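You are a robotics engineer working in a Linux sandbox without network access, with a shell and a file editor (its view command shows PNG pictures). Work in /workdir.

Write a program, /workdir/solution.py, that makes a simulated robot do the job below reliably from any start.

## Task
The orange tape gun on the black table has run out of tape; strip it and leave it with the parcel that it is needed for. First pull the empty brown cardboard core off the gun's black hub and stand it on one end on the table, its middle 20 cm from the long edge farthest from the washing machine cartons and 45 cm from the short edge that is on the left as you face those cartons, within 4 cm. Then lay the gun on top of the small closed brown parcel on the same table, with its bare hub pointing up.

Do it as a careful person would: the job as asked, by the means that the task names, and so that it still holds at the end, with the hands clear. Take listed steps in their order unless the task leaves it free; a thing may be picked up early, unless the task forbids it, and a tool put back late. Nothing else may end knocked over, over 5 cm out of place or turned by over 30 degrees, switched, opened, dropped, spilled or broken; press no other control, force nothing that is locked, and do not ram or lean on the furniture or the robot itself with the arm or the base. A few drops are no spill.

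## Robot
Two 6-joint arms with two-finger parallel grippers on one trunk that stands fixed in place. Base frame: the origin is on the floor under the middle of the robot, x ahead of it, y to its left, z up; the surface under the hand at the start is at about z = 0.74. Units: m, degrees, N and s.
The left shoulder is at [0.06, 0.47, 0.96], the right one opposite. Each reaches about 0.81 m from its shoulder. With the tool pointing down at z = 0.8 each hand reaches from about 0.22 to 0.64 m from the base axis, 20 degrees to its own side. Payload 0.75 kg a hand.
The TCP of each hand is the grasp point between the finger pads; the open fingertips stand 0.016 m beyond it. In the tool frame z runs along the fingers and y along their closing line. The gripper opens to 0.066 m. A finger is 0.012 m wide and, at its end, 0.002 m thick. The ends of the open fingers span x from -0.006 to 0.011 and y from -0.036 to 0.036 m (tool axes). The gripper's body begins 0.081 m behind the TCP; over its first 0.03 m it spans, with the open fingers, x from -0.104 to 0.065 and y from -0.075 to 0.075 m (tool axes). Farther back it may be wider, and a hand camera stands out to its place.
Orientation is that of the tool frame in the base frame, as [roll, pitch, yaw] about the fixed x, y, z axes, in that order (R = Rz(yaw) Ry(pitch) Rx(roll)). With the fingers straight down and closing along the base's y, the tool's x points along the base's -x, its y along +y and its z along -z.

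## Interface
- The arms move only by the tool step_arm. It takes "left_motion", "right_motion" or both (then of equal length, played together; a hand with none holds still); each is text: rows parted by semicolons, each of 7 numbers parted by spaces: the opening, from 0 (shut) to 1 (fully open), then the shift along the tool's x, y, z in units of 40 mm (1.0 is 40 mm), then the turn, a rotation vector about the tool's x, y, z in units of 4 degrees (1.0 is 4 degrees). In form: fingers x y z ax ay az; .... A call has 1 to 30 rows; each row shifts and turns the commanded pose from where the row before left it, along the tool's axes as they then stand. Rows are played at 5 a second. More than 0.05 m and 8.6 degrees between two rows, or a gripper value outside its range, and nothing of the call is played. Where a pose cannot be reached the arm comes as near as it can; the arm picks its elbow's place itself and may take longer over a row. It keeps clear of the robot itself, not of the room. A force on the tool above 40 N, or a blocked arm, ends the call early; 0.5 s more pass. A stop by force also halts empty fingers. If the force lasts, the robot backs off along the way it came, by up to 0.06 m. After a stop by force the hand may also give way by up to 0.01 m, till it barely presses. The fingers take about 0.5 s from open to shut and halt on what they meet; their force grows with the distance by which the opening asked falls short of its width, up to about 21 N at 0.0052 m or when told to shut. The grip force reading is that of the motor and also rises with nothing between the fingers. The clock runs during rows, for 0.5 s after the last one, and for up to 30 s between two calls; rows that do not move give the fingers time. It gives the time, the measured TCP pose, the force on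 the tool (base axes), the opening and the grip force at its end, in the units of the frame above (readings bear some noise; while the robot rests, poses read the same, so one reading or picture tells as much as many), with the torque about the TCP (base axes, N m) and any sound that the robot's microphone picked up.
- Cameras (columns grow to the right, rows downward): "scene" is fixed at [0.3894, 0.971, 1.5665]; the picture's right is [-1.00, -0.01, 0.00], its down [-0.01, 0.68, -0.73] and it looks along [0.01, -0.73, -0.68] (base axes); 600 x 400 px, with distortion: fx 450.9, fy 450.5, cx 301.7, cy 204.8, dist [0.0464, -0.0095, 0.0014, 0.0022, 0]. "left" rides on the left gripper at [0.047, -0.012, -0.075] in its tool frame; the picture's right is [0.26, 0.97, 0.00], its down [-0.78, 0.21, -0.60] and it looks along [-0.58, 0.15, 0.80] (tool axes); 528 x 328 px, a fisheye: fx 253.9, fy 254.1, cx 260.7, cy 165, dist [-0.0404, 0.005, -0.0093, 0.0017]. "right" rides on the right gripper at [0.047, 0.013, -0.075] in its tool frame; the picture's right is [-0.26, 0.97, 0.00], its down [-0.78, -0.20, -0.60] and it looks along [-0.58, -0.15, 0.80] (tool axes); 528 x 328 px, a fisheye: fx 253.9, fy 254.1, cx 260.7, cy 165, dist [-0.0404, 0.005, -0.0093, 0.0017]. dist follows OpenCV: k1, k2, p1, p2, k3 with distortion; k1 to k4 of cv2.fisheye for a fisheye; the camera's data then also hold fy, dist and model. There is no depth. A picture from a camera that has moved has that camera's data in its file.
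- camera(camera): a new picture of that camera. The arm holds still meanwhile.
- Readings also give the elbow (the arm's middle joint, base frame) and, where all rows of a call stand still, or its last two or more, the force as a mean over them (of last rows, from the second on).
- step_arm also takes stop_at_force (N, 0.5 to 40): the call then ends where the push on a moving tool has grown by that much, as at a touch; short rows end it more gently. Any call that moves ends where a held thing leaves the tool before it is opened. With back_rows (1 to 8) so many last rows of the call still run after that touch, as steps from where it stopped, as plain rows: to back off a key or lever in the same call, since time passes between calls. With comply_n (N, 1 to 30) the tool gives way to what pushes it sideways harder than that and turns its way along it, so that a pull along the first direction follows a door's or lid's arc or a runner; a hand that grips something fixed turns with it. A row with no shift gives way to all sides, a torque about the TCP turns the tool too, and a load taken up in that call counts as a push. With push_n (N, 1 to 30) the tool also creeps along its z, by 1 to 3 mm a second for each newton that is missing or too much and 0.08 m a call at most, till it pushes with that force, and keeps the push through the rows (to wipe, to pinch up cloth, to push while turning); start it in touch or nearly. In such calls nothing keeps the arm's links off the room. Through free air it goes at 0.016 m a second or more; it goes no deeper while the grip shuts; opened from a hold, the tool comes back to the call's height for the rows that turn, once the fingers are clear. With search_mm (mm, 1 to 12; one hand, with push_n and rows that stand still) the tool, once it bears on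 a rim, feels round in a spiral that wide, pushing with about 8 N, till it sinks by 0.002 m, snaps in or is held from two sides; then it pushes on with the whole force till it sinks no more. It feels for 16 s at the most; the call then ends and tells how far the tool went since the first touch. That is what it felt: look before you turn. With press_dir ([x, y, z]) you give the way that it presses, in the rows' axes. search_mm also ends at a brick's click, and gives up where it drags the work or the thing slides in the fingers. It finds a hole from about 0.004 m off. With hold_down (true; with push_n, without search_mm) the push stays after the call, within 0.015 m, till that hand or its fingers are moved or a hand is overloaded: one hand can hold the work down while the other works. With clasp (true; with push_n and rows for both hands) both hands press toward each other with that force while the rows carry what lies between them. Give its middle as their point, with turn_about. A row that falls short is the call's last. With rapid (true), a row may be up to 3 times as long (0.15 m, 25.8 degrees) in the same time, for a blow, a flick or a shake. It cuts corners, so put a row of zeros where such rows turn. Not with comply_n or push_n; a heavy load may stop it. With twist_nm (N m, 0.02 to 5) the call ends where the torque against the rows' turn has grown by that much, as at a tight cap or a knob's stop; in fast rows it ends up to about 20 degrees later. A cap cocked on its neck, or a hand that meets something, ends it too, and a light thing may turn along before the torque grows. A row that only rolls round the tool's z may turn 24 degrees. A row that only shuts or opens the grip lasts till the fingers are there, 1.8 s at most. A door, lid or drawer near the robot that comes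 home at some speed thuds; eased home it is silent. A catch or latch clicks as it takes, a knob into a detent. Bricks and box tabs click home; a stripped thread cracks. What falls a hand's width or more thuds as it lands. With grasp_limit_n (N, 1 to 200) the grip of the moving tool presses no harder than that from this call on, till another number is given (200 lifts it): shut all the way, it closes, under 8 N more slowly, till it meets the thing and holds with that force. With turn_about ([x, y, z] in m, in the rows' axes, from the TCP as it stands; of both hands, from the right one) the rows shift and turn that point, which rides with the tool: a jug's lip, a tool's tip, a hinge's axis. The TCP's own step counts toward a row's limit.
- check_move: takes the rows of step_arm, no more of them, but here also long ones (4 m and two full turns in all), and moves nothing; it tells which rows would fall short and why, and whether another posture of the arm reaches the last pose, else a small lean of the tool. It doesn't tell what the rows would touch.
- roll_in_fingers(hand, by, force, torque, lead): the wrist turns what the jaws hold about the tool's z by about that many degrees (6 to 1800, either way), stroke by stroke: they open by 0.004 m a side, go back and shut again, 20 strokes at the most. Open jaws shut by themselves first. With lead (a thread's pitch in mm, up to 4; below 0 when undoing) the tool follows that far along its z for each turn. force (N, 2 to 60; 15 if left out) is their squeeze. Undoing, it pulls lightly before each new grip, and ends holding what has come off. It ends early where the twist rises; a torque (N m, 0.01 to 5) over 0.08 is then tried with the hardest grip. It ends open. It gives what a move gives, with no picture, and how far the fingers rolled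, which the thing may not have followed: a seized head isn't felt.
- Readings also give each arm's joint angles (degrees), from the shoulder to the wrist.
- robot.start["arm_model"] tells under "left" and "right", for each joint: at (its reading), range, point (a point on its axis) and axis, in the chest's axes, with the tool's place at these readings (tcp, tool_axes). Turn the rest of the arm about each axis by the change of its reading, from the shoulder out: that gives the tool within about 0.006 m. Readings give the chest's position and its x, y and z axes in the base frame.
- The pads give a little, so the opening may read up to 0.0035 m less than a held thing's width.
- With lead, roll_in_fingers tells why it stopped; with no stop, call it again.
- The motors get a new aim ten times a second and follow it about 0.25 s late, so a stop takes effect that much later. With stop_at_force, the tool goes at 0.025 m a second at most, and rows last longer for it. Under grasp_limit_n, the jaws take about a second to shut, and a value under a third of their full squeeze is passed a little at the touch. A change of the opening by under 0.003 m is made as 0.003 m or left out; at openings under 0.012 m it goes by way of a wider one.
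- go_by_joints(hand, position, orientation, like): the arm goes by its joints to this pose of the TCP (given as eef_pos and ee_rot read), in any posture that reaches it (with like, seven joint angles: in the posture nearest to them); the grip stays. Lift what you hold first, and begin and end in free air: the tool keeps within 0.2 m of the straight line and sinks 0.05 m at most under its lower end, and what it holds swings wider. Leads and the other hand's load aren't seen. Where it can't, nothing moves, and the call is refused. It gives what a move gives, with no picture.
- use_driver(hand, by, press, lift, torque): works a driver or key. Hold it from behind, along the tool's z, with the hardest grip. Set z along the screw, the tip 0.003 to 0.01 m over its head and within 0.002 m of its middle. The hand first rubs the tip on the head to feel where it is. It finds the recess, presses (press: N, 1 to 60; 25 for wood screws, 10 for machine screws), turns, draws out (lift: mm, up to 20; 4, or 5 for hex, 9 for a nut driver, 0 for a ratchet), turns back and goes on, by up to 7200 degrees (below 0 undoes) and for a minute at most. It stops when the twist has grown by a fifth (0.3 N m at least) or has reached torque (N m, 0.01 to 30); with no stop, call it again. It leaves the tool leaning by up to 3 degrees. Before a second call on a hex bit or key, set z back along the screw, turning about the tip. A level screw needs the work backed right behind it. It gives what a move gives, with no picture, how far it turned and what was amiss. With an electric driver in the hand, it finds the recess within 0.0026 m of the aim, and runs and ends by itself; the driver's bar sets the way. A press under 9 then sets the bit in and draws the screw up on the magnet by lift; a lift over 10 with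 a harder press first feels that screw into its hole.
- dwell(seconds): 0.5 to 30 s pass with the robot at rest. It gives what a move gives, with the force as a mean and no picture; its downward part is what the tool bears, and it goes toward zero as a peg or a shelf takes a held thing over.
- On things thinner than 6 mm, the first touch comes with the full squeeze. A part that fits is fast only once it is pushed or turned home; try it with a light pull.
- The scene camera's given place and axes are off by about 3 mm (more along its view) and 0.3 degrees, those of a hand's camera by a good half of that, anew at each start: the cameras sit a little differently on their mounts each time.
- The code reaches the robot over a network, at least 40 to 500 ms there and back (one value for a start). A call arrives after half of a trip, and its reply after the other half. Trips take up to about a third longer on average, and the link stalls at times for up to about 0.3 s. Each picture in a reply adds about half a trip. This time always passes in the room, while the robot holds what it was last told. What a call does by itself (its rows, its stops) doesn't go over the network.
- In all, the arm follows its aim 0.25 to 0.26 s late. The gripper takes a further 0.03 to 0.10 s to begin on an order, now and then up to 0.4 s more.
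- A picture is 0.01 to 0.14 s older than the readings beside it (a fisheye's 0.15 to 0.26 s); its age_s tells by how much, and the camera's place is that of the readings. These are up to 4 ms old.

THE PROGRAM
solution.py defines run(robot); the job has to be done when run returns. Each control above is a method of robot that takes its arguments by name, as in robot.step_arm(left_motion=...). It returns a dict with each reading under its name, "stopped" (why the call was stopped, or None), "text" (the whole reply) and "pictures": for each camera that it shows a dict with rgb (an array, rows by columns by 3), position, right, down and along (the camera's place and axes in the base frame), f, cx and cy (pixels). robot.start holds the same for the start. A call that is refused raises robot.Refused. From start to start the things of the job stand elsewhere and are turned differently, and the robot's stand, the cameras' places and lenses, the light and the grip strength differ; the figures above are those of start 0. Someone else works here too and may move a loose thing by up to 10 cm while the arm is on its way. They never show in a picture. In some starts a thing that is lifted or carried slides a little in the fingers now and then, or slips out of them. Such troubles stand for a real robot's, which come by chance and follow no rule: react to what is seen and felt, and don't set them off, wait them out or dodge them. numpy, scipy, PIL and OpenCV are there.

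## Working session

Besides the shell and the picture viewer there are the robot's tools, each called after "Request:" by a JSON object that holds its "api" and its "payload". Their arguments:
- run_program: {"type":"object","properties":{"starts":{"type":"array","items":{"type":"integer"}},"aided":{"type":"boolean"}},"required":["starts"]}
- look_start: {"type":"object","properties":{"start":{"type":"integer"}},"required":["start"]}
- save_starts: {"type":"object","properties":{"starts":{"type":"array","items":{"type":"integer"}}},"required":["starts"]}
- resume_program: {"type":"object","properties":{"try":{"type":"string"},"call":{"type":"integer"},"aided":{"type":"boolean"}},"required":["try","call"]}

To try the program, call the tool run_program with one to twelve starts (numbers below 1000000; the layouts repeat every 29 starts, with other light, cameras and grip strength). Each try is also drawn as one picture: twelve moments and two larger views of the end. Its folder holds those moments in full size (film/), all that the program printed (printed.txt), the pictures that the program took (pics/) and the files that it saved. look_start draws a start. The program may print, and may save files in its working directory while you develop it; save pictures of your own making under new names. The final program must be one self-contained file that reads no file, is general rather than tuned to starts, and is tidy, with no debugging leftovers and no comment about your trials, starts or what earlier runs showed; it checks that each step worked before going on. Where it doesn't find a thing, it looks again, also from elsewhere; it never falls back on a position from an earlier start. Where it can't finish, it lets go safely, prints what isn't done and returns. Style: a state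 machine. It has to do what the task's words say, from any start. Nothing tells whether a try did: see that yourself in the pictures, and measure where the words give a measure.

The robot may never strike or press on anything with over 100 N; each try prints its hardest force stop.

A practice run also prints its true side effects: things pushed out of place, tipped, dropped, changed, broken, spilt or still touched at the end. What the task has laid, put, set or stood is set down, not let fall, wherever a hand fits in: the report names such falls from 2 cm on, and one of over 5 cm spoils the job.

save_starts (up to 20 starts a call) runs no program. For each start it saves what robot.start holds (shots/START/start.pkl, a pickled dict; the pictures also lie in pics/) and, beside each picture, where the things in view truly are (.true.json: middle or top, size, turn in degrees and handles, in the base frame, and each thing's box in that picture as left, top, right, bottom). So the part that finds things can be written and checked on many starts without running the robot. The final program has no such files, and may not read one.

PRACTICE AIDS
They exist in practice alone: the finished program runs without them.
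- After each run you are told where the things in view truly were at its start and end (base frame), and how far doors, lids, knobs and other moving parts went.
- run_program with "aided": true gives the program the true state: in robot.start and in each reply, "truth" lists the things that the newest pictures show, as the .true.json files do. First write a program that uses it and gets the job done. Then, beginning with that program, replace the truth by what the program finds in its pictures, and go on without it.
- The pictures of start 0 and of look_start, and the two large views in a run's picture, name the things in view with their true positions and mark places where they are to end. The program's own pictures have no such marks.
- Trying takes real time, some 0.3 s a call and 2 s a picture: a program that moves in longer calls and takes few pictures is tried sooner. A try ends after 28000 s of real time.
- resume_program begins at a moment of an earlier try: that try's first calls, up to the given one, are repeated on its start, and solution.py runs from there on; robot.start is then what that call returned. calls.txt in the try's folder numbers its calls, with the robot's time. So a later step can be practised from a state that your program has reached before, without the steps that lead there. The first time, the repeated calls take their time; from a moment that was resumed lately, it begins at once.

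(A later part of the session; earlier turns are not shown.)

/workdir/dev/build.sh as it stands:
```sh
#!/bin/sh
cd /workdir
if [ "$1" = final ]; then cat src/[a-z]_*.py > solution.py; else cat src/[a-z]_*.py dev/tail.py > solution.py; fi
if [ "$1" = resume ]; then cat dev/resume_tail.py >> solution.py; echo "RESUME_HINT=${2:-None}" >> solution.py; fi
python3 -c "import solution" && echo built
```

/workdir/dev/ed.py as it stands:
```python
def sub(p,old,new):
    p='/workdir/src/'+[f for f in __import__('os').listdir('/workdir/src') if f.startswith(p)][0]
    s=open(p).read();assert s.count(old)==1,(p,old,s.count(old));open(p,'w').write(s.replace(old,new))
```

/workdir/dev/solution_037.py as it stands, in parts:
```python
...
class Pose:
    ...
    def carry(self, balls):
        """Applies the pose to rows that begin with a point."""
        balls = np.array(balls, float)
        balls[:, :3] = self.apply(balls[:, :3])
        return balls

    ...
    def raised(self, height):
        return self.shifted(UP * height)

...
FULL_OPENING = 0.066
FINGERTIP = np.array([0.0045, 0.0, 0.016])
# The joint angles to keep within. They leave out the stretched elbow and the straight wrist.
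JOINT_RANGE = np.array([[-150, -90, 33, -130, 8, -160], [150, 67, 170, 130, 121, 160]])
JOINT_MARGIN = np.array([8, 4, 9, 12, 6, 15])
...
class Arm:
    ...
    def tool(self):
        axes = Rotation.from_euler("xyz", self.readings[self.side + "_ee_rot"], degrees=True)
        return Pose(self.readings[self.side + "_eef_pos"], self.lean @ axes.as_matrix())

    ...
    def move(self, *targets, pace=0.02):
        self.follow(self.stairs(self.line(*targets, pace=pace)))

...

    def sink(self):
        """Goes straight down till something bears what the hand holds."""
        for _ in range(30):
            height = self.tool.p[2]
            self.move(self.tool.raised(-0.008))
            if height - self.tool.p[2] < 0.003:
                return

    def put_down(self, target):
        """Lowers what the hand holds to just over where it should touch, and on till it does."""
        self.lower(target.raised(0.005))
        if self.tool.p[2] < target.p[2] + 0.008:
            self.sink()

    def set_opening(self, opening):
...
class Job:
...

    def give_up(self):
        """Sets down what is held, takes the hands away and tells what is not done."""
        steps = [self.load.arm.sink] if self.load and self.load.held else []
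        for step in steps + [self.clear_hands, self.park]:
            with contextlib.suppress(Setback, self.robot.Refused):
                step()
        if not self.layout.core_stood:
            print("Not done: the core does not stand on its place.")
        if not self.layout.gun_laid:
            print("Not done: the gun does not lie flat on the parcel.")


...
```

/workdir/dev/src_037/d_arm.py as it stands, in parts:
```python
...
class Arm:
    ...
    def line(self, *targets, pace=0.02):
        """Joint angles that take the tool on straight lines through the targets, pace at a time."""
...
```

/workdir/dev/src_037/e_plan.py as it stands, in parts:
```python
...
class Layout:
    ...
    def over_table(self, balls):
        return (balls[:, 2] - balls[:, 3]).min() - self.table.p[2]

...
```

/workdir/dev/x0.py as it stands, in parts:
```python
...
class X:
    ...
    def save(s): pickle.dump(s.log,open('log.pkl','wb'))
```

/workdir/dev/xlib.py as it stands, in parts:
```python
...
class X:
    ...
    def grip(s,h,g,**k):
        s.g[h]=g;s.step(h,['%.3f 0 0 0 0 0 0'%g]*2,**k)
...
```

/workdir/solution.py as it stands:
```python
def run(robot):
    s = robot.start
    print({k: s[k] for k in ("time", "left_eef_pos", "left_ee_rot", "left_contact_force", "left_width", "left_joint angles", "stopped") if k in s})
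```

```bash
cd /workdir && grep -n "def over_table" -A6 src/e_plan.py && python3 - <<'E'
exec(open('dev/ed.py').read())
sub('d','''    def sink(self):
        """Goes straight down till something bears what the hand holds."""
        for _ in range(30):
            height = self.tool.p[2]
            self.move(self.tool.raised(-0.008))
            if height - self.tool.p[2] < 0.003:
                return
''','''    def sink(self, gap):
        """Goes down till what the hand holds is borne, and never far past the gap: it may slide in the grip."""
        lowest = self.tool.p[2] - gap - HEIGHT_DOUBT
        for _ in range(30):
            height = self.tool.p[2]
            self.move(self.tool.raised(-0.008))
            if height - self.tool.p[2] < 0.003 or self.tool.p[2] < lowest:
                return
''')
sub('d','''        if self.tool.p[2] < target.p[2] + 0.008:
            self.sink()
''','''        gap = self.tool.p[2] - target.p[2]
        if gap < 0.008:
            self.sink(gap)
''')
sub('d','''FINGERTIP = np.array([0.0045, 0.0, 0.016])
''','''FINGERTIP = np.array([0.0045, 0.0, 0.016])
HEIGHT_DOUBT = 0.009  # a held thing may touch down this much lower than reckoned
''')
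sub('f','''        steps = [self.load.arm.sink] if self.load and self.load.held else []
        for step in steps + [self.clear_hands, self.park]:
''','''        for step in (self.lower_load, self.clear_hands, self.park):
''')
sub('f','''    def give_up(self):
''','''    def lower_load(self):
        load = self.load
        if load and load.held:
            load.arm.sink(self.layout.over_table(load.arm.tool.carry(load.balls)))

    def give_up(self):
''')
E
grep -n "CORE_BALLS =\|GUN_BALLS =" -A5 src/*.py | cut -c1-170; dev/build.sh final; awk 'length>120' solution.py | wc -l; diff dev/solution_037.py solution.py; sed -n '70,$p' dev/tail.py
```

```text
120:    def over_table(self, balls):
121-        return (balls[:, 2] - balls[:, 3]).min() - self.table.p[2]
122-
123-    def risk(self, arm, tool, opening, rise, **others):
124-        """Of a hand's coming along its fingers to a pose, and of its going up from there by rise."""
125-        hover = tool.backed(HOVER)
126-        strain = max(arm.strain(pose) for pose in (tool, hover, tool.raised(rise)))
src/e_plan.py:7:GUN_BALLS = LOADED_GUN.posts[:, [0, 1, 2, 2]]
src/e_plan.py:8:CORE_BALLS = np.array([[x, y, z, 0.009] for z in np.linspace(0.009, 0.063, 4) for x, y in circle(0.034, 12)])
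src/e_plan.py-9-
src/e_plan.py-10-
src/e_plan.py-11-def wall_grip(lean, sign):
src/e_plan.py-12-    """Across the wall between hub and handle, leaning along it; in the gun's frame."""
src/e_plan.py-13-    along = -0.018 + 0.006 * math.tan(math.radians(lean))  # over the gun's centre of mass
built
0
599a600
> HEIGHT_DOUBT = 0.009  # a held thing may touch down this much lower than reckoned
811,812c812,814
<     def sink(self):
<         """Goes straight down till something bears what the hand holds."""
---
>     def sink(self, gap):
>         """Goes down till what the hand holds is borne, and never far past the gap: it may slide in the grip."""
>         lowest = self.tool.p[2] - gap - HEIGHT_DOUBT
816c818
<             if height - self.tool.p[2] < 0.003:
---
>             if height - self.tool.p[2] < 0.003 or self.tool.p[2] < lowest:
822,823c824,826
<         if self.tool.p[2] < target.p[2] + 0.008:
<             self.sink()
---
>         gap = self.tool.p[2] - target.p[2]
>         if gap < 0.008:
>             self.sink(gap)
1667a1671,1675
>     def lower_load(self):
>         load = self.load
>         if load and load.held:
>             load.arm.sink(self.layout.over_table(load.arm.tool.carry(load.balls)))
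> 
1670,1671c1678
<         steps = [self.load.arm.sink] if self.load and self.load.held else []
<         for step in steps + [self.clear_hands, self.park]:
---
>         for step in (self.lower_load, self.clear_hands, self.park):
        r=f(x);p=self.load.arm.tool.inverse()*r.pose;_p('      inhand m%.2f s%.2f'%(r.match,r.seen),(p.p-old.p)*1000,turn_vector(least_turn(old.R[:,2],p.R[:,2])));return r
    globals()['best_of']=b
    try: return _cs(self)
    finally: globals()['best_of']=f
Job.core_slid=_core_slid
_ch=Load.check
def _check(self):
    arm=self.arm;_p('     hold',arm.side,arm.width,arm.tool.p*1000,'F',np.array(arm.readings[arm.side+'_contact_force']));_ch(self)
Load.check=_check
def _wrap_plan(n):
    f=getattr(Layout,n)
    def g(self,*a,**k):
        _D[0]+=1
        try: r=f(self,*a,**k)
        finally: _D[0]-=1
        if _D[0]==0: _p('    ',n,'%.2f'%(r[0] if isinstance(r,tuple) else r),*([r[2][-1].p*1000,round(r[2][-1].yaw)] if n=='plan_spot' and r[2] else []))
        return r
    setattr(Layout,n,g)
_D=[0]
for _n in [n for n in Layout.__dict__ if n.startswith('plan_')]+['spot_risk']: _wrap_plan(_n)
_lr=Layout.lay_risks
def _lrs(self):
    _D[0]+=1
    try: return _lr(self)
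    finally: _D[0]-=1
Layout.lay_risks=_lrs
def _peek(job,label):
    if 'truth' in job.robot.start:
        c=job.robot._r.camera(camera='scene');_N[0]+=1
        _p('     PEEK',label,[(t['name'][-4:],[round(1000*x) for x in t['centre']],t.get('yaw'),t.get('tilt')) for t in c['truth'] if t['name'] in('orange tape gun','orange gun hub')])
_lg=Job.let_go
def _let_go(self,arm,opening):
    gun=_ST[0] in('shift_gun','flatten_gun','draw_gun')
    if gun: _peek(self,'before')
    _lg(self,arm,opening)
    if gun: _peek(self,'after')
Job.let_go=_let_go
_pd=Arm.put_down
def _put_down(self,target):
    if _ST[0]=='shift_gun': _peek(_J[0],'held')
    _pd(self,target)
Arm.put_down=_put_down
_run=run
def run(robot):
    _LOG.append({k:v for k,v in robot.start.items()})
    try: _run(_Proxy(robot))
    finally:
        _p('SEQ',' '.join(_SEQ))
        _pk.dump(_LOG,open('log.pkl','wb'));_pk.dump(_STEPS,open('steps.pkl','wb'));open('trace.txt','w').write('\n'.join(_OUT)+'\n')
```

Request:
{"api": "run_program", "payload": {"starts": [242,263,267,271,272,274,279,280,283,284,285,287], "aided": false}}

```text
start 242: the program ran to its end; ended at 221 s after 103 calls; force stops 0; side effects: none; picture: runs/044_start242/film.png
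truly, at the start (base frame, m): empty tape core middle [0.447, -0.077, 0.783], turned 60.0 degrees; packing table top [0.555, 0.05, 0.74], turned -90.0 degrees; orange tape gun middle [0.537, -0.116, 0.782], turned -90.0 degrees; parcel middle [0.713, 0.143, 0.8], turned 107.0 degrees; orange gun brake knob middle [0.447, -0.078, 0.823], turned to 0.0 degrees (shut 0.0, open 180.0); orange gun hub middle [0.447, -0.079, 0.777], turned to -0.0 degrees (shut 0.0, open 360.0); orange gun wiper middle [0.446, -0.196, 0.782], turned to 0.0 degrees (shut -20.0, open 50.0); orange gun roller middle [0.511, -0.176, 0.782], turned to -0.0 degrees (shut 0.0, open 360.0); orange gun tape guide middle [0.538, -0.158, 0.786], turned to -0.2 degrees (shut 0.0, open 38.0); clear tape roll middle [0.468, -0.312, 0.776], turned -165.0 degrees
truly, at the end (base frame, m): empty tape core middle [0.352, 0.195, 0.776], turned 116.0 degrees; packing table top [0.555, 0.05, 0.74], turned -90.0 degrees; orange tape gun middle [0.699, 0.184, 0.902], turned -15.0 degrees; parcel middle [0.713, 0.143, 0.8], turned 107.0 degrees; clear tape roll middle [0.468, -0.312, 0.776], turned -165.0 degrees; orange gun hub spring middle [0.615, 0.134, 0.898], slid to -0.0 (shut 0.0, open 0.004); orange gun brake knob middle [0.639, 0.107, 0.942], turned to 0.0 degrees (shut 0.0, open 180.0)
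truly, parts that move: orange gun brake knob turns from 0 (shut) to 180 (open) degrees: 0 at the start, 0 to 0 on the way, 0 at the end; orange gun hub turns from 0 (shut) to 360 (open) degrees: -0 at the start, -3.9 to -0 on the way, -3.4 at the end; orange gun wiper turns from -20 (shut) to 50 (open) degrees: 0 at the start, 0 to 0 on the way, -0 at the end; orange gun roller turns from 0 (shut) to 360 (open) degrees: -0 at the start, -0.1 to -0 on the way, -0.1 at the end; orange gun tape guide turns from 0 (shut) to 38 (open) degrees: -0.2 at the start, -0.2 to -0.2 on the way, -0.2 at the end; orange gun hub spring slides from 0 (shut) to 4 (open) mm: 1.6 at the start, -0 to 1.6 on the way, -0 at the end
Done: the core stands on its place and the gun lies on the parcel.

start 263: the program ran to its end; ended at 202 s after 95 calls; force stops 0; side effects: none; picture: runs/044_start263/film.png
truly, at the start (base frame, m): empty tape core middle [0.397, -0.127, 0.783], turned 60.0 degrees; packing table top [0.505, 0.0, 0.74], turned -90.0 degrees; orange tape gun middle [0.487, -0.166, 0.782], turned -90.0 degrees; parcel middle [0.658, 0.184, 0.8], turned -53.0 degrees; orange gun brake knob middle [0.397, -0.128, 0.823], turned to 0.0 degrees (shut 0.0, open 180.0); orange gun hub middle [0.397, -0.129, 0.777], turned to -0.0 degrees (shut 0.0, open 360.0); orange gun wiper middle [0.396, -0.246, 0.782], turned to 0.0 degrees (shut -20.0, open 50.0); orange gun roller middle [0.461, -0.226, 0.782], turned to -0.0 degrees (shut 0.0, open 360.0); orange gun tape guide middle [0.488, -0.208, 0.786], turned to -0.2 degrees (shut 0.0, open 38.0); clear tape roll middle [0.418, -0.362, 0.776], turned -165.0 degrees
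truly, at the end (base frame, m): empty tape core middle [0.298, 0.148, 0.776], turned 40.0 degrees; packing table top [0.505, 0.0, 0.74], turned -90.0 degrees; orange tape gun middle [0.674, 0.205, 0.902], turned -14.0 degrees; parcel middle [0.658, 0.184, 0.8], turned -53.0 degrees; clear tape roll middle [0.418, -0.362, 0.776], turned -165.0 degrees; orange gun hub spring middle [0.589, 0.152, 0.898], slid to -0.0 (shut 0.0, open 0.004); orange gun brake knob middle [0.614, 0.127, 0.942], turned to 0.0 degrees (shut 0.0, open 180.0); orange gun hub middle [0.615, 0.127, 0.897], turned to 1.0 degrees (shut 0.0, open 360.0)
truly, parts that move: orange gun brake knob turns from 0 (shut) to 180 (open) degrees: 0 at the start, 0 to 0 on the way, 0 at the end; orange gun hub turns from 0 (shut) to 360 (open) degrees: -0 at the start, -0.6 to 1.5 on the way, 1 at the end; orange gun wiper turns from -20 (shut) to 50 (open) degrees: 0 at the start, 0 to 0 on the way, -0 at the end; orange gun roller turns from 0 (shut) to 360 (open) degrees: -0 at the start, -0.1 to -0 on the way, -0.1 at the end; orange gun tape guide turns from 0 (shut) to 38 (open) degrees: -0.2 at the start, -0.2 to -0.2 on the way, -0.2 at the end; orange gun hub spring slides from 0 (shut) to 4 (open) mm: 1.6 at the start, -0 to 3.2 on the way, -0 at the end
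Done: the core stands on its place and the gun lies on the parcel.

start 267: the program ran to its end; ended at 216 s after 98 calls; force stops 0; side effects: none; picture: runs/044_start267/film.png
truly, at the start (base frame, m): empty tape core middle [0.397, -0.227, 0.783], turned 60.0 degrees; packing table top [0.505, -0.1, 0.74], turned -90.0 degrees; orange tape gun middle [0.487, -0.266, 0.782], turned -90.0 degrees; parcel middle [0.602, 0.019, 0.8], turned -12.0 degrees; orange gun brake knob middle [0.397, -0.228, 0.823], turned to 0.0 degrees (shut 0.0, open 180.0); orange gun wiper middle [0.396, -0.346, 0.782], turned to 0.0 degrees (shut -20.0, open 50.0); orange gun roller middle [0.461, -0.326, 0.782], turned to -0.0 degrees (shut 0.0, open 360.0); orange gun tape guide middle [0.488, -0.308, 0.786], turned to -0.2 degrees (shut 0.0, open 38.0); orange gun hub middle [0.397, -0.229, 0.777], turned to -0.0 degrees (shut 0.0, open 360.0); clear tape roll middle [0.418, -0.462, 0.776], turned -165.0 degrees
truly, at the end (base frame, m): empty tape core middle [0.302, 0.053, 0.776], turned 20.0 degrees; packing table top [0.505, -0.1, 0.74], turned -90.0 degrees; orange tape gun middle [0.606, 0.05, 0.902], turned -31.0 degrees; parcel middle [0.602, 0.019, 0.8], turned -12.0 degrees; orange gun hub spring middle [0.509, 0.024, 0.898], slid to -0.0 (shut 0.0, open 0.004); orange gun brake knob middle [0.527, -0.007, 0.942], turned to 0.0 degrees (shut 0.0, open 180.0); orange gun hub middle [0.527, -0.008, 0.897], turned to 1.1 degrees (shut 0.0, open 360.0); clear tape roll middle [0.418, -0.462, 0.776], turned -165.0 degrees
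truly, parts that move: orange gun brake knob turns from 0 (shut) to 180 (open) degrees: 0 at the start, 0 to 0 on the way, 0 at the end; orange gun wiper turns from -20 (shut) to 50 (open) degrees: 0 at the start, 0 to 0 on the way, -0 at the end; orange gun roller turns from 0 (shut) to 360 (open) degrees: -0 at the start, -0.2 to -0 on the way, -0.2 at the end; orange gun tape guide turns from 0 (shut) to 38 (open) degrees: -0.2 at the start, -0.2 to -0.2 on the way, -0.2 at the end; orange gun hub turns from 0 (shut) to 360 (open) degrees: -0 at the start, -0 to 1.2 on the way, 1.1 at the end; first clear tape length turns from 0 (shut) to 140 (open) degrees: -0 at the start, -0 to -0 on the way, -0 at the end; orange gun hub spring slides from 0 (shut) to 4 (open) mm: -0 at the start, -0 to -0 on the way, -0 at the end
Done: the core stands on its place and the gun lies on the parcel.

start 271: the program ran to its end; ended at 211 s after 98 calls; force stops 0; side effects: none; picture: runs/044_start271/film.png
truly, at the start (base frame, m): empty tape core middle [0.447, -0.077, 0.783], turned 60.0 degrees; packing table top [0.555, 0.05, 0.74], turned -90.0 degrees; orange tape gun middle [0.537, -0.116, 0.782], turned -90.0 degrees; parcel middle [0.713, 0.143, 0.8], turned 107.0 degrees; orange gun brake knob middle [0.447, -0.078, 0.823], turned to 0.0 degrees (shut 0.0, open 180.0); orange gun hub middle [0.447, -0.079, 0.777], turned to -0.0 degrees (shut 0.0, open 360.0); orange gun wiper middle [0.446, -0.196, 0.782], turned to 0.0 degrees (shut -20.0, open 50.0); orange gun roller middle [0.511, -0.176, 0.782], turned to -0.0 degrees (shut 0.0, open 360.0); orange gun tape guide middle [0.538, -0.158, 0.786], turned to -0.2 degrees (shut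 0.0, open 38.0); clear tape roll middle [0.468, -0.312, 0.776], turned -165.0 degrees
truly, at the end (base frame, m): empty tape core middle [0.345, 0.193, 0.776], turned 42.0 degrees; packing table top [0.555, 0.05, 0.74], turned -90.0 degrees; orange tape gun middle [0.701, 0.178, 0.902], turned -17.0 degrees; parcel middle [0.713, 0.143, 0.8], turned 108.0 degrees; clear tape roll middle [0.468, -0.312, 0.776], turned -165.0 degrees; orange gun hub spring middle [0.612, 0.128, 0.898], slid to -0.0 (shut 0.0, open 0.004); orange gun brake knob middle [0.638, 0.104, 0.942], turned to 0.0 degrees (shut 0.0, open 180.0)
truly, parts that move: orange gun brake knob turns from 0 (shut) to 180 (open) degrees: 0 at the start, 0 to 0 on the way, 0 at the end; orange gun hub turns from 0 (shut) to 360 (open) degrees: -0 at the start, -0.4 to 4.8 on the way, 4 at the end; orange gun wiper turns from -20 (shut) to 50 (open) degrees: 0 at the start, 0 to 0 on the way, -0 at the end; orange gun roller turns from 0 (shut) to 360 (open) degrees: -0 at the start, -0.1 to -0 on the way, -0.1 at the end; orange gun tape guide turns from 0 (shut) to 38 (open) degrees: -0.2 at the start, -0.2 to -0.2 on the way, -0.2 at the end; orange gun hub spring slides from 0 (shut) to 4 (open) mm: 1.6 at the start, -0 to 3.4 on the way, -0 at the end
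Done: the core stands on its place and the gun lies on the parcel.

start 272: the program ran to its end; ended at 209 s after 96 calls; force stops 1, the hardest at 40 N; side effects: none; picture: runs/044_start272/film.png
truly, at the start (base frame, m): empty tape core middle [0.397, -0.277, 0.783], turned 60.0 degrees; packing table top [0.505, -0.15, 0.74], turned -90.0 degrees; orange tape gun middle [0.487, -0.316, 0.782], turned -90.0 degrees; parcel middle [0.541, 0.135, 0.8], turned 111.0 degrees; orange gun brake knob middle [0.397, -0.278, 0.823], turned to 0.0 degrees (shut 0.0, open 180.0); orange gun wiper middle [0.396, -0.396, 0.782], turned to 0.0 degrees (shut -20.0, open 50.0); orange gun roller middle [0.461, -0.376, 0.782], turned to -0.0 degrees (shut 0.0, open 360.0); orange gun hub middle [0.397, -0.279, 0.777], turned to -0.0 degrees (shut 0.0, open 360.0); orange gun tape guide middle [0.488, -0.358, 0.786], turned to -0.2 degrees (shut 0.0, open 38.0); clear tape roll middle [0.418, -0.512, 0.776], turned -165.0 degrees
truly, at the end (base frame, m): empty tape core middle [0.291, 0.008, 0.776], turned 102.0 degrees; packing table top [0.505, -0.15, 0.74], turned -90.0 degrees; orange tape gun middle [0.561, 0.146, 0.902], turned -24.0 degrees; parcel middle [0.541, 0.135, 0.8], turned 111.0 degrees; orange gun hub spring middle [0.466, 0.107, 0.898], slid to -0.0 (shut 0.0, open 0.004); orange gun brake knob middle [0.489, 0.08, 0.942], turned to 0.0 degrees (shut 0.0, open 180.0); orange gun hub middle [0.49, 0.08, 0.897], turned to 5.9 degrees (shut 0.0, open 360.0); orange gun tape guide middle [0.599, 0.131, 0.905], turned to -0.2 degrees (shut 0.0, open 38.0); orange gun roller middle [0.605, 0.098, 0.902], turned to -0.1 degrees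 (shut 0.0, open 360.0); clear tape roll middle [0.418, -0.512, 0.776], turned -165.0 degrees; orange gun wiper middle [0.597, 0.03, 0.902], turned to -0.0 degrees (shut -20.0, open 50.0); clear tape end middle [0.473, -0.494, 0.776], turned to 0.0 degrees (shut 0.0, open 140.0)
truly, parts that move: orange gun brake knob turns from 0 (shut) to 180 (open) degrees: 0 at the start, 0 to 0 on the way, 0 at the end; orange gun wiper turns from -20 (shut) to 50 (open) degrees: 0 at the start, -0.1 to 0 on the way, -0 at the end; orange gun roller turns from 0 (shut) to 360 (open) degrees: -0 at the start, -0.1 to -0 on the way, -0.1 at the end; orange gun hub turns from 0 (shut) to 360 (open) degrees: -0 at the start, -1.4 to 5.9 on the way, 5.9 at the end; orange gun tape guide turns from 0 (shut) to 38 (open) degrees: -0.2 at the start, -0.2 to -0.2 on the way, -0.2 at the end; orange gun hub spring slides from 0 (shut) to 4 (open) mm: 1.6 at the start, 0 to 3 on the way, -0 at the end; clear tape end turns from 0 (shut) to 140 (open) degrees: 0 at the start, 0 to 0 on the way, 0 at the end
Setback in lay_gun: stopped in row 11 (left hand): the force on the tool passed its limit at 40 N (the readings are from after the stop); the commanded pose is now the measured one
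Done: the core stands on its place and the gun lies on the parcel.

start 274: the program ran to its end; ended at 261 s after 112 calls; force stops 0; side effects: none; picture: runs/044_start274/film.png
truly, at the start (base frame, m): empty tape core middle [0.547, -0.127, 0.783], turned 60.0 degrees; packing table top [0.655, 0.0, 0.74], turned -90.0 degrees; orange tape gun middle [0.637, -0.166, 0.782], turned -90.0 degrees; parcel middle [0.675, 0.108, 0.8], turned 177.0 degrees; orange gun brake knob middle [0.547, -0.128, 0.823], turned to 0.0 degrees (shut 0.0, open 180.0); orange gun hub middle [0.547, -0.129, 0.777], turned to -0.0 degrees (shut 0.0, open 360.0); orange gun wiper middle [0.546, -0.246, 0.782], turned to 0.0 degrees (shut -20.0, open 50.0)
truly, at the end (base frame, m): empty tape core middle [0.433, 0.148, 0.776], turned 63.0 degrees; packing table top [0.655, 0.0, 0.74], turned -90.0 degrees; orange tape gun middle [0.674, 0.138, 0.902], turned -3.0 degrees; parcel middle [0.675, 0.108, 0.8], turned 177.0 degrees; orange gun hub spring middle [0.597, 0.059, 0.898], slid to -0.0 (shut 0.0, open 0.004)
truly, parts that move: orange gun brake knob turns from 0 (shut) to 180 (open) degrees: 0 at the start, 0 to 0 on the way, 0 at the end; orange gun hub turns from 0 (shut) to 360 (open) degrees: -0 at the start, -6.1 to 17.1 on the way, 17.1 at the end; orange gun wiper turns from -20 (shut) to 50 (open) degrees: 0 at the start, 0 to 0 on the way, -0 at the end; orange gun roller turns from 0 (shut) to 360 (open) degrees: -0 at the start, -0.2 to -0 on the way, -0.2 at the end; orange gun tape guide turns from 0 (shut) to 38 (open) degrees: -0.2 at the start, -0.2 to -0.2 on the way, -0.2 at the end; clear tape end turns from 0 (shut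) to 140 (open) degrees: 0 at the start, 0 to 0 on the way, 0 at the end; eighth clear tape length turns from 0 (shut) to 140 (open) degrees: 0 at the start, 0 to 0 on the way, 0 at the end; first clear tape length turns from 0 (shut) to 140 (open) degrees: -0 at the start, -0 to -0 on the way, -0 at the end
Done: the core stands on its place and the gun lies on the parcel.

start 279: the program ran to its end; ended at 242 s after 98 calls; force stops 0; side effects: none; picture: runs/044_start279/film.png
truly, at the start (base frame, m): empty tape core middle [0.447, -0.227, 0.783], turned 60.0 degrees; packing table top [0.555, -0.1, 0.74], turned -90.0 degrees; orange tape gun middle [0.537, -0.266, 0.782], turned -90.0 degrees; parcel middle [0.627, 0.033, 0.8], turned -113.0 degrees; orange gun brake knob middle [0.447, -0.228, 0.823], turned to 0.0 degrees (shut 0.0, open 180.0); orange gun hub middle [0.447, -0.229, 0.777], turned to -0.0 degrees (shut 0.0, open 360.0); orange gun wiper middle [0.446, -0.346, 0.782], turned to 0.0 degrees (shut -20.0, open 50.0); orange gun roller middle [0.511, -0.326, 0.782], turned to -0.0 degrees (shut 0.0, open 360.0); orange gun tape guide middle [0.538, -0.308, 0.786], turned to -0.2 degrees (shut 0.0, open 38.0); clear tape roll middle [0.468, -0.462, 0.776], turned -165.0 degrees
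truly, at the end (base frame, m): empty tape core middle [0.351, 0.048, 0.776], turned 43.0 degrees; packing table top [0.555, -0.1, 0.74], turned -90.0 degrees; orange tape gun middle [0.618, 0.053, 0.902], turned -29.0 degrees; parcel middle [0.627, 0.033, 0.8], turned -113.0 degrees; orange gun hub spring middle [0.523, 0.023, 0.898], slid to -0.0 (shut 0.0, open 0.004); orange gun brake knob middle [0.542, -0.007, 0.942], turned to 0.0 degrees (shut 0.0, open 180.0); orange gun hub middle [0.542, -0.008, 0.897], turned to 0.3 degrees (shut 0.0, open 360.0); clear tape roll middle [0.468, -0.462, 0.776], turned -165.0 degrees
truly, parts that move: orange gun brake knob turns from 0 (shut) to 180 (open) degrees: 0 at the start, 0 to 0 on the way, 0 at the end; orange gun hub turns from 0 (shut) to 360 (open) degrees: -0 at the start, -0 to 2.6 on the way, 0.3 at the end; orange gun wiper turns from -20 (shut) to 50 (open) degrees: 0 at the start, 0 to 0 on the way, 0 at the end; orange gun roller turns from 0 (shut) to 360 (open) degrees: -0 at the start, -0.1 to -0 on the way, -0.1 at the end; orange gun tape guide turns from 0 (shut) to 38 (open) degrees: -0.2 at the start, -0.2 to -0.2 on the way, -0.2 at the end; orange gun hub spring slides from 0 (shut) to 4 (open) mm: -0 at the start, -0 to -0 on the way, -0 at the end
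Done: the core stands on its place and the gun lies on the parcel.

start 280: the program ran to its end; ended at 277 s after 123 calls; force stops 0; side effects: none; picture: runs/044_start280/film.png
truly, at the start (base frame, m): empty tape core middle [0.497, -0.227, 0.783], turned 60.0 degrees; packing table top [0.605, -0.1, 0.74], turned -90.0 degrees; orange tape gun middle [0.587, -0.266, 0.782], turned -90.0 degrees; parcel middle [0.706, 0.178, 0.8], turned 140.0 degrees; orange gun brake knob middle [0.497, -0.228, 0.823], turned to 0.0 degrees (shut 0.0, open 180.0); orange gun hub middle [0.497, -0.229, 0.777], turned to -0.0 degrees (shut 0.0, open 360.0); orange gun wiper middle [0.496, -0.346, 0.782], turned to 0.0 degrees (shut -20.0, open 50.0); orange gun roller middle [0.561, -0.326, 0.782], turned to -0.0 degrees (shut 0.0, open 360.0); orange gun tape guide middle [0.588, -0.308, 0.786], turned to -0.2 degrees (shut 0.0, open 38.0); clear tape roll middle [0.518, -0.462, 0.776], turned -165.0 degrees
truly, at the end (base frame, m): empty tape core middle [0.396, 0.054, 0.776], turned 89.0 degrees; packing table top [0.605, -0.1, 0.74], turned -90.0 degrees; orange tape gun middle [0.676, 0.21, 0.902], turned -12.0 degrees; parcel middle [0.706, 0.178, 0.8], turned 140.0 degrees; orange gun hub spring middle [0.593, 0.154, 0.898], slid to -0.0 (shut 0.0, open 0.004); orange gun brake knob middle [0.62, 0.131, 0.942], turned to 0.0 degrees (shut 0.0, open 180.0); orange gun hub middle [0.62, 0.13, 0.897], turned to 1.5 degrees (shut 0.0, open 360.0)
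truly, parts that move: orange gun brake knob turns from 0 (shut) to 180 (open) degrees: 0 at the start, 0 to 0 on the way, 0 at the end; orange gun hub turns from 0 (shut) to 360 (open) degrees: -0 at the start, -1 to 1.7 on the way, 1.5 at the end; orange gun wiper turns from -20 (shut) to 50 (open) degrees: 0 at the start, 0 to 0 on the way, 0 at the end; orange gun roller turns from 0 (shut) to 360 (open) degrees: -0 at the start, -0.1 to -0 on the way, -0.1 at the end; orange gun tape guide turns from 0 (shut) to 38 (open) degrees: -0.2 at the start, -0.2 to -0.2 on the way, -0.2 at the end; orange gun hub spring slides from 0 (shut) to 4 (open) mm: 1.6 at the start, -0 to 2.6 on the way, -0 at the end
Done: the core stands on its place and the gun lies on the parcel.

start 283: the program ran to its end; ended at 215 s after 97 calls; force stops 0; side effects: none; picture: runs/044_start283/film.png
truly, at the start (base frame, m): empty tape core middle [0.397, -0.227, 0.783], turned 60.0 degrees; packing table top [0.505, -0.1, 0.74], turned -90.0 degrees; orange tape gun middle [0.487, -0.266, 0.782], turned -90.0 degrees; parcel middle [0.601, 0.078, 0.8], turned -54.0 degrees; orange gun brake knob middle [0.397, -0.228, 0.823], turned to 0.0 degrees (shut 0.0, open 180.0); orange gun hub middle [0.397, -0.229, 0.777], turned to -0.0 degrees (shut 0.0, open 360.0); orange gun wiper middle [0.396, -0.346, 0.782], turned to 0.0 degrees (shut -20.0, open 50.0); orange gun roller middle [0.461, -0.326, 0.782], turned to -0.0 degrees (shut 0.0, open 360.0); orange gun tape guide middle [0.488, -0.308, 0.786], turned to -0.2 degrees (shut 0.0, open 38.0)
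truly, at the end (base frame, m): empty tape core middle [0.297, 0.048, 0.776], turned 42.0 degrees; packing table top [0.505, -0.1, 0.74], turned -90.0 degrees; orange tape gun middle [0.614, 0.092, 0.902], turned -23.0 degrees; parcel middle [0.601, 0.078, 0.8], turned -54.0 degrees; orange gun hub spring middle [0.523, 0.053, 0.898], slid to -0.0 (shut 0.0, open 0.004); orange gun brake knob middle [0.544, 0.024, 0.943], turned to 0.0 degrees (shut 0.0, open 180.0); orange gun hub middle [0.544, 0.024, 0.897], turned to -0.8 degrees (shut 0.0, open 360.0); clear tape roll middle [0.418, -0.462, 0.776], turned -165.0 degrees; clear tape end middle [0.473, -0.445, 0.776], turned to 0.0 degrees (shut 0.0, open 140.0)
truly, parts that move: orange gun brake knob turns from 0 (shut) to 180 (open) degrees: 0 at the start, 0 to 0 on the way, 0 at the end; orange gun hub turns from 0 (shut) to 360 (open) degrees: -0 at the start, -3.8 to -0 on the way, -0.8 at the end; orange gun wiper turns from -20 (shut) to 50 (open) degrees: 0 at the start, 0 to 0 on the way, 0 at the end; orange gun roller turns from 0 (shut) to 360 (open) degrees: -0 at the start, -0.1 to -0 on the way, -0.1 at the end; orange gun tape guide turns from 0 (shut) to 38 (open) degrees: -0.2 at the start, -0.2 to -0.2 on the way, -0.2 at the end; clear tape end turns from 0 (shut) to 140 (open) degrees: 0 at the start, 0 to 0 on the way, 0 at the end; orange gun hub spring slides from 0 (shut) to 4 (open) mm: 1.6 at the start, -0 to 3.1 on the way, -0 at the end
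Done: the core stands on its place and the gun lies on the parcel.

start 284: the program ran to its end; ended at 349 s after 148 calls; force stops 0; side effects: none; picture: runs/044_start284/film.png
truly, at the start (base frame, m): empty tape core middle [0.397, -0.227, 0.783], turned 60.0 degrees; orange tape gun middle [0.487, -0.266, 0.782], turned -90.0 degrees; parcel middle [0.604, 0.011, 0.8], turned 167.0 degrees; orange gun brake knob middle [0.397, -0.228, 0.823], turned to 0.0 degrees (shut 0.0, open 180.0); orange gun hub middle [0.397, -0.229, 0.777], turned to -0.0 degrees (shut 0.0, open 360.0); orange gun wiper middle [0.396, -0.346, 0.782], turned to 0.0 degrees (shut -20.0, open 50.0); orange gun roller middle [0.461, -0.326, 0.782], turned to -0.0 degrees (shut 0.0, open 360.0); orange gun tape guide middle [0.488, -0.308, 0.786], turned to -0.2 degrees (shut 0.0, open 38.0); clear tape roll middle [0.418, -0.462, 0.776], turned -165.0 degrees
truly, at the end (base frame, m): empty tape core middle [0.302, 0.047, 0.776], turned 22.0 degrees; packing table top [0.505, -0.1, 0.74], turned -90.0 degrees; orange tape gun middle [0.616, 0.039, 0.902], turned -29.0 degrees; parcel middle [0.604, 0.011, 0.8], turned 167.0 degrees; orange gun brake knob middle [0.539, -0.021, 0.942], turned to 0.0 degrees (shut 0.0, open 180.0); orange gun hub spring middle [0.52, 0.01, 0.898], slid to -0.0 (shut 0.0, open 0.004); clear tape roll middle [0.418, -0.462, 0.776], turned -165.0 degrees; orange gun hub middle [0.539, -0.021, 0.897], turned to 1.1 degrees (shut 0.0, open 360.0)
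truly, parts that move: orange gun brake knob turns from 0 (shut) to 180 (open) degrees: 0 at the start, 0 to 0 on the way, 0 at the end; orange gun hub turns from 0 (shut) to 360 (open) degrees: -0 at the start, -1.8 to 3.6 on the way, 1.1 at the end; orange gun wiper turns from -20 (shut) to 50 (open) degrees: 0 at the start, -0.1 to 0 on the way, 0 at the end; orange gun roller turns from 0 (shut) to 360 (open) degrees: -0 at the start, -0.2 to -0 on the way, -0.2 at the end; orange gun tape guide turns from 0 (shut) to 38 (open) degrees: -0.2 at the start, -0.2 to -0.2 on the way, -0.2 at the end; orange gun hub spring slides from 0 (shut) to 4 (open) mm: 1.5 at the start, -0 to 3.1 on the way, -0 at the end; first clear tape length turns from 0 (shut) to 140 (open) degrees: -0 at the start, -0 to -0 on the way, -0 at the end; clear tape end turns from 0 (shut) to 140 (open) degrees: 0 at the start, 0 to 0 on the way, 0 at the end
Setback in shift_gun: stopped in row 14 (right hand): the held thing left the tool; the commanded pose is now the measured one
Done: the core stands on its place and the gun lies on the parcel.

start 285: the program ran to its end; ended at 222 s after 100 calls; force stops 0; side effects: none; picture: runs/044_start285/film.png
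truly, at the start (base frame, m): empty tape core middle [0.497, -0.077, 0.783], turned 60.0 degrees; packing table top [0.605, 0.05, 0.74], turned -90.0 degrees; orange tape gun middle [0.587, -0.116, 0.782], turned -90.0 degrees; parcel middle [0.737, 0.294, 0.8], turned -166.0 degrees; orange gun brake knob middle [0.497, -0.078, 0.823], turned to 0.0 degrees (shut 0.0, open 180.0); orange gun hub middle [0.497, -0.079, 0.777], turned to -0.0 degrees (shut 0.0, open 360.0); orange gun wiper middle [0.496, -0.196, 0.782], turned to 0.0 degrees (shut -20.0, open 50.0); orange gun roller middle [0.561, -0.176, 0.782], turned to -0.0 degrees (shut 0.0, open 360.0); orange gun tape guide middle [0.588, -0.158, 0.786], turned to -0.2 degrees (shut 0.0, open 38.0); clear tape roll middle [0.518, -0.312, 0.776], turned -165.0 degrees
truly, at the end (base frame, m): empty tape core middle [0.401, 0.209, 0.776], turned 118.0 degrees; packing table top [0.605, 0.05, 0.74], turned -90.0 degrees; orange tape gun middle [0.743, 0.302, 0.902], turned -5.0 degrees; parcel middle [0.737, 0.294, 0.8], turned -166.0 degrees; clear tape roll middle [0.518, -0.312, 0.776], turned -165.0 degrees
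truly, parts that move: orange gun brake knob turns from 0 (shut) to 180 (open) degrees: 0 at the start, 0 to 0 on the way, 0 at the end; orange gun hub turns from 0 (shut) to 360 (open) degrees: -0 at the start, -0.7 to 6.5 on the way, 0.5 at the end; orange gun wiper turns from -20 (shut) to 50 (open) degrees: 0 at the start, 0 to 0 on the way, -0 at the end; orange gun roller turns from 0 (shut) to 360 (open) degrees: -0 at the start, -0.1 to -0 on the way, -0.1 at the end; orange gun tape guide turns from 0 (shut) to 38 (open) degrees: -0.2 at the start, -0.2 to -0.2 on the way, -0.2 at the end; orange gun hub spring slides from 0 (shut) to 4 (open) mm: 1.6 at the start, -0 to 2.1 on the way, -0 at the end
Done: the core stands on its place and the gun lies on the parcel.

start 287: the program ran to its end; ended at 194 s after 102 calls; force stops 0; side effects: none; picture: runs/044_start287/film.png
truly, at the start (base frame, m): empty tape core middle [0.497, -0.077, 0.783], turned 60.0 degrees; packing table top [0.605, 0.05, 0.74], turned -90.0 degrees; orange tape gun middle [0.587, -0.116, 0.782], turned -90.0 degrees; parcel middle [0.678, 0.307, 0.8], turned -6.0 degrees; orange gun brake knob middle [0.497, -0.078, 0.823], turned to 0.0 degrees (shut 0.0, open 180.0); orange gun hub middle [0.497, -0.079, 0.777], turned to -0.0 degrees (shut 0.0, open 360.0); orange gun wiper middle [0.496, -0.196, 0.782], turned to 0.0 degrees (shut -20.0, open 50.0); orange gun roller middle [0.561, -0.176, 0.782], turned to -0.0 degrees (shut 0.0, open 360.0); orange gun tape guide middle [0.588, -0.158, 0.786], turned to -0.2 degrees (shut 0.0, open 38.0); clear tape roll middle [0.518, -0.312, 0.776], turned -165.0 degrees
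truly, at the end (base frame, m): empty tape core middle [0.406, 0.199, 0.776], turned 95.0 degrees; packing table top [0.605, 0.05, 0.74], turned -90.0 degrees; orange tape gun middle [0.669, 0.338, 0.902], turned 10.0 degrees; parcel middle [0.678, 0.307, 0.8], turned -6.0 degrees; clear tape roll middle [0.518, -0.312, 0.776], turned -165.0 degrees; orange gun hub spring middle [0.615, 0.259, 0.898], slid to -0.0 (shut 0.0, open 0.004); orange gun brake knob middle [0.647, 0.243, 0.942], turned to 0.0 degrees (shut 0.0, open 180.0)
truly, parts that move: orange gun brake knob turns from 0 (shut) to 180 (open) degrees: 0 at the start, 0 to 0 on the way, 0 at the end; orange gun hub turns from 0 (shut) to 360 (open) degrees: -0 at the start, -6.1 to 4.5 on the way, -6.1 at the end; orange gun wiper turns from -20 (shut) to 50 (open) degrees: 0 at the start, 0 to 0 on the way, -0 at the end; orange gun roller turns from 0 (shut) to 360 (open) degrees: -0 at the start, -0.1 to -0 on the way, -0.1 at the end; orange gun tape guide turns from 0 (shut) to 38 (open) degrees: -0.2 at the start, -0.2 to -0.2 on the way, -0.2 at the end; orange gun hub spring slides from 0 (shut) to 4 (open) mm: 1.6 at the start, -0 to 3.9 on the way, -0 at the end
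Done: the core stands on its place and the gun lies on the parcel.
```

```bash
cd /workdir && cp solution.py dev/solution_044.py && python3 - <<'E'
import numpy as np,re
d={242:((.447,-.077),(.352,.195)),263:((.397,-.127),(.298,.148)),267:((.397,-.227),(.302,.053)),271:((.447,-.077),(.345,.193)),272:((.397,-.277),(.291,.008)),274:((.547,-.127),(.433,.148)),279:((.447,-.227),(.351,.048)),280:((.497,-.227),(.396,.054)),283:((.397,-.227),(.297,.048)),284:((.397,-.227),(.302,.047)),285:((.497,-.077),(.401,.209)),287:((.497,-.077),(.406,.199))}
print({s:round(1e3*np.linalg.norm(np.add(c0,(.108-.205,.127+.15))-c1)) for s,(c0,c1) in d.items()})
for s in (272,280,284):
    L=[l.split() for l in open(f'runs/044_start{s}/calls.txt') if l[0].isdigit()]
    print(s,[len(x) for x in re.findall('s+',''.join('s' if l[3]=='step_arm' else 'c' for l in L))])
E
sed -n 68,100p runs/044_start272/calls.txt | awk '{printf "%s:%s:%s  ",$1,$2,substr($4,1,3)}'; ls runs/044_start272/film
```

```text
{242: 5, 263: 3, 267: 4, 271: 9, 272: 12, 274: 17, 279: 2, 280: 6, 283: 4, 284: 4, 285: 9, 287: 6}
272 [2, 1, 1, 10, 2, 1, 1, 3, 1, 9, 15, 7, 1, 1, 9, 9, 1]
280 [2, 1, 1, 14, 1, 1, 1, 3, 1, 8, 12, 7, 1, 2, 1, 5, 7, 1, 1, 12, 8, 2]
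284 [2, 1, 1, 1, 9, 1, 1, 1, 12, 1, 1, 1, 3, 2, 11, 14, 6, 1, 1, 13, 9, 2, 1, 2, 1, 5, 8, 2]
68:143.8:cam  69:153.3:ste  70:153.5:cam  71:156.2:cam  72:158.3:ste  73:158.3:cam  74:160.1:ste  75:161.8:ste  76:163.0:ste  77:165.0:ste  78:168.3:ste  79:175.5:ste  80:179.8:ste  81:181.3:ste  82:182.9:ste  83:183.0:cam  84:186.0:ste  85:187.1:ste  86:188.1:ste  87:189.1:ste  88:190.3:ste  89:192.1:ste  90:193.7:ste  91:195.4:ste  92:196.6:ste  93:196.7:cam  94:204.9:ste  95:204.9:cam  96:208.7:cam  00_0s.png
01_21s.png
02_37s.png
03_51s.png
04_75s.png
05_92s.png
06_116s.png
07_130s.png
08_153s.png
09_175s.png
10_205s.png
11_209s.png
```

View /workdir/runs/044_start280/film.png

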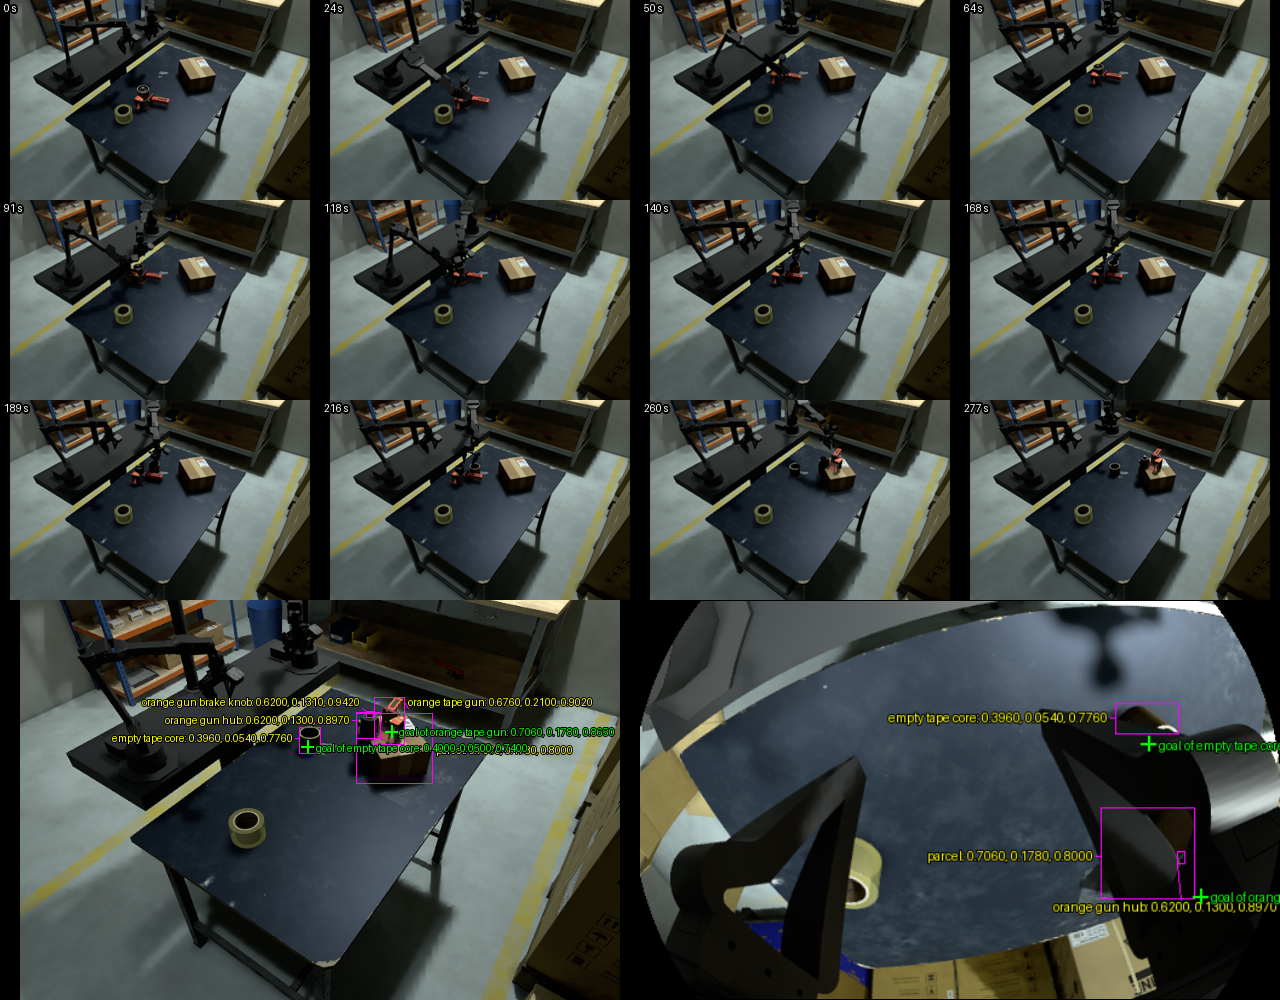

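```bash
cd /workdir && for s in 280 284; do ls runs/044_start$s/pics/*.png | xargs -n1 basename | sed 's/.png//' | tr '\n' ' '; echo; done; ls runs/044_start284/film; cat runs/044_start280/pics/004_scene.json | head -c 600
```

```text
000_left 000_right 000_scene 004_scene 007_right 008_scene 010_right 030_scene 033_left 034_scene 036_right 039_right 044_left 047_left 057_left 073_scene 074_left 083_scene 085_left 086_scene 087_scene 090_left 091_scene 093_left 100_scene 101_left 110_scene 112_left 113_scene 115_left 130_scene 140_left 143_scene 144_scene 
000_left 000_right 000_scene 004_scene 007_right 008_scene 010_right 012_right 026_scene 029_right 030_scene 032_right 034_right 052_scene 055_left 056_scene 058_right 061_right 066_left 070_left 084_left 102_scene 103_left 111_scene 114_left 115_scene 117_left 134_scene 145_left 149_scene 151_left 155_left 156_scene 158_left 164_scene 173_left 177_scene 178_scene 
00_0s.png
01_21s.png
02_45s.png
03_66s.png
04_87s.png
05_122s.png
06_153s.png
07_188s.png
08_214s.png
09_275s.png
10_317s.png
11_349s.png
{"position": [1.2884, -1.1336, 1.8567], "right": [0.8224, 0.5688, 0.0], "down": [0.3991, -0.577, -0.7126], "along": [-0.4054, 0.5861, -0.7016], "f": 441.9, "cx": 301.7, "cy": 204.8, "fy": 441.4, "dist": [0.0464, -0.0095, 0.0014, 0.0022, 0], "model": "radial", "age_s": 0.039}
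```

View /workdir/runs/044_start272/film/09_175s.png

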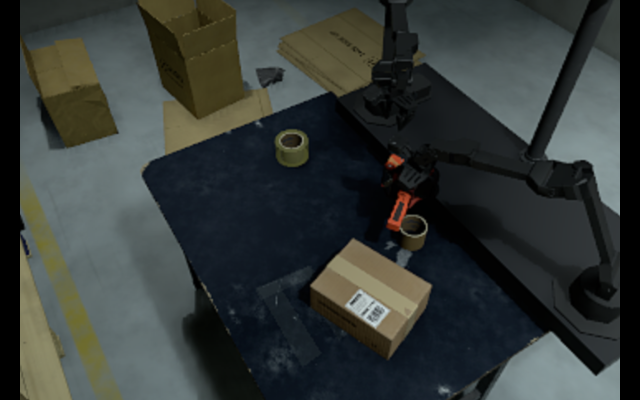

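```bash
cd /workdir && python3 - <<'E'
from PIL import Image, ImageDraw
import json,numpy as np
rows=[('280',(0.40,0.05),['083','086','087','091','110']),('284',(0.30,0.05),['111','115','134','149','156','177'])]
S=Image.new('RGB',(6*300,2*300))
for j,(s,g,ns) in enumerate(rows):
    for i,n in enumerate(ns):
        p=f'runs/044_start{s}/pics/{n}_scene'
        c=json.load(open(p+'.json'));d=np.array([*g,.776])-c['position']
        u=c['cx']+c['f']*d@c['right']/(d@c['along']);v=c['cy']+c['f']*d@c['down']/(d@c['along'])
        im=Image.open(p+'.png').convert('RGB').point(lambda x:min(255,int(255*(x/255)**.7))).crop((int(u)-60,int(v)-60,int(u)+60,int(v)+60)).resize((300,300),Image.LANCZOS)
        D=ImageDraw.Draw(im);D.text((4,4),s+' '+n,fill=(255,255,0));D.line((145,150,155,150),fill=(0,255,0));D.line((150,145,150,155),fill=(0,255,0))
        S.paste(im,(300*i,300*j))
S.save('dev/v_core.png')
E
```

```text
(no output)
```

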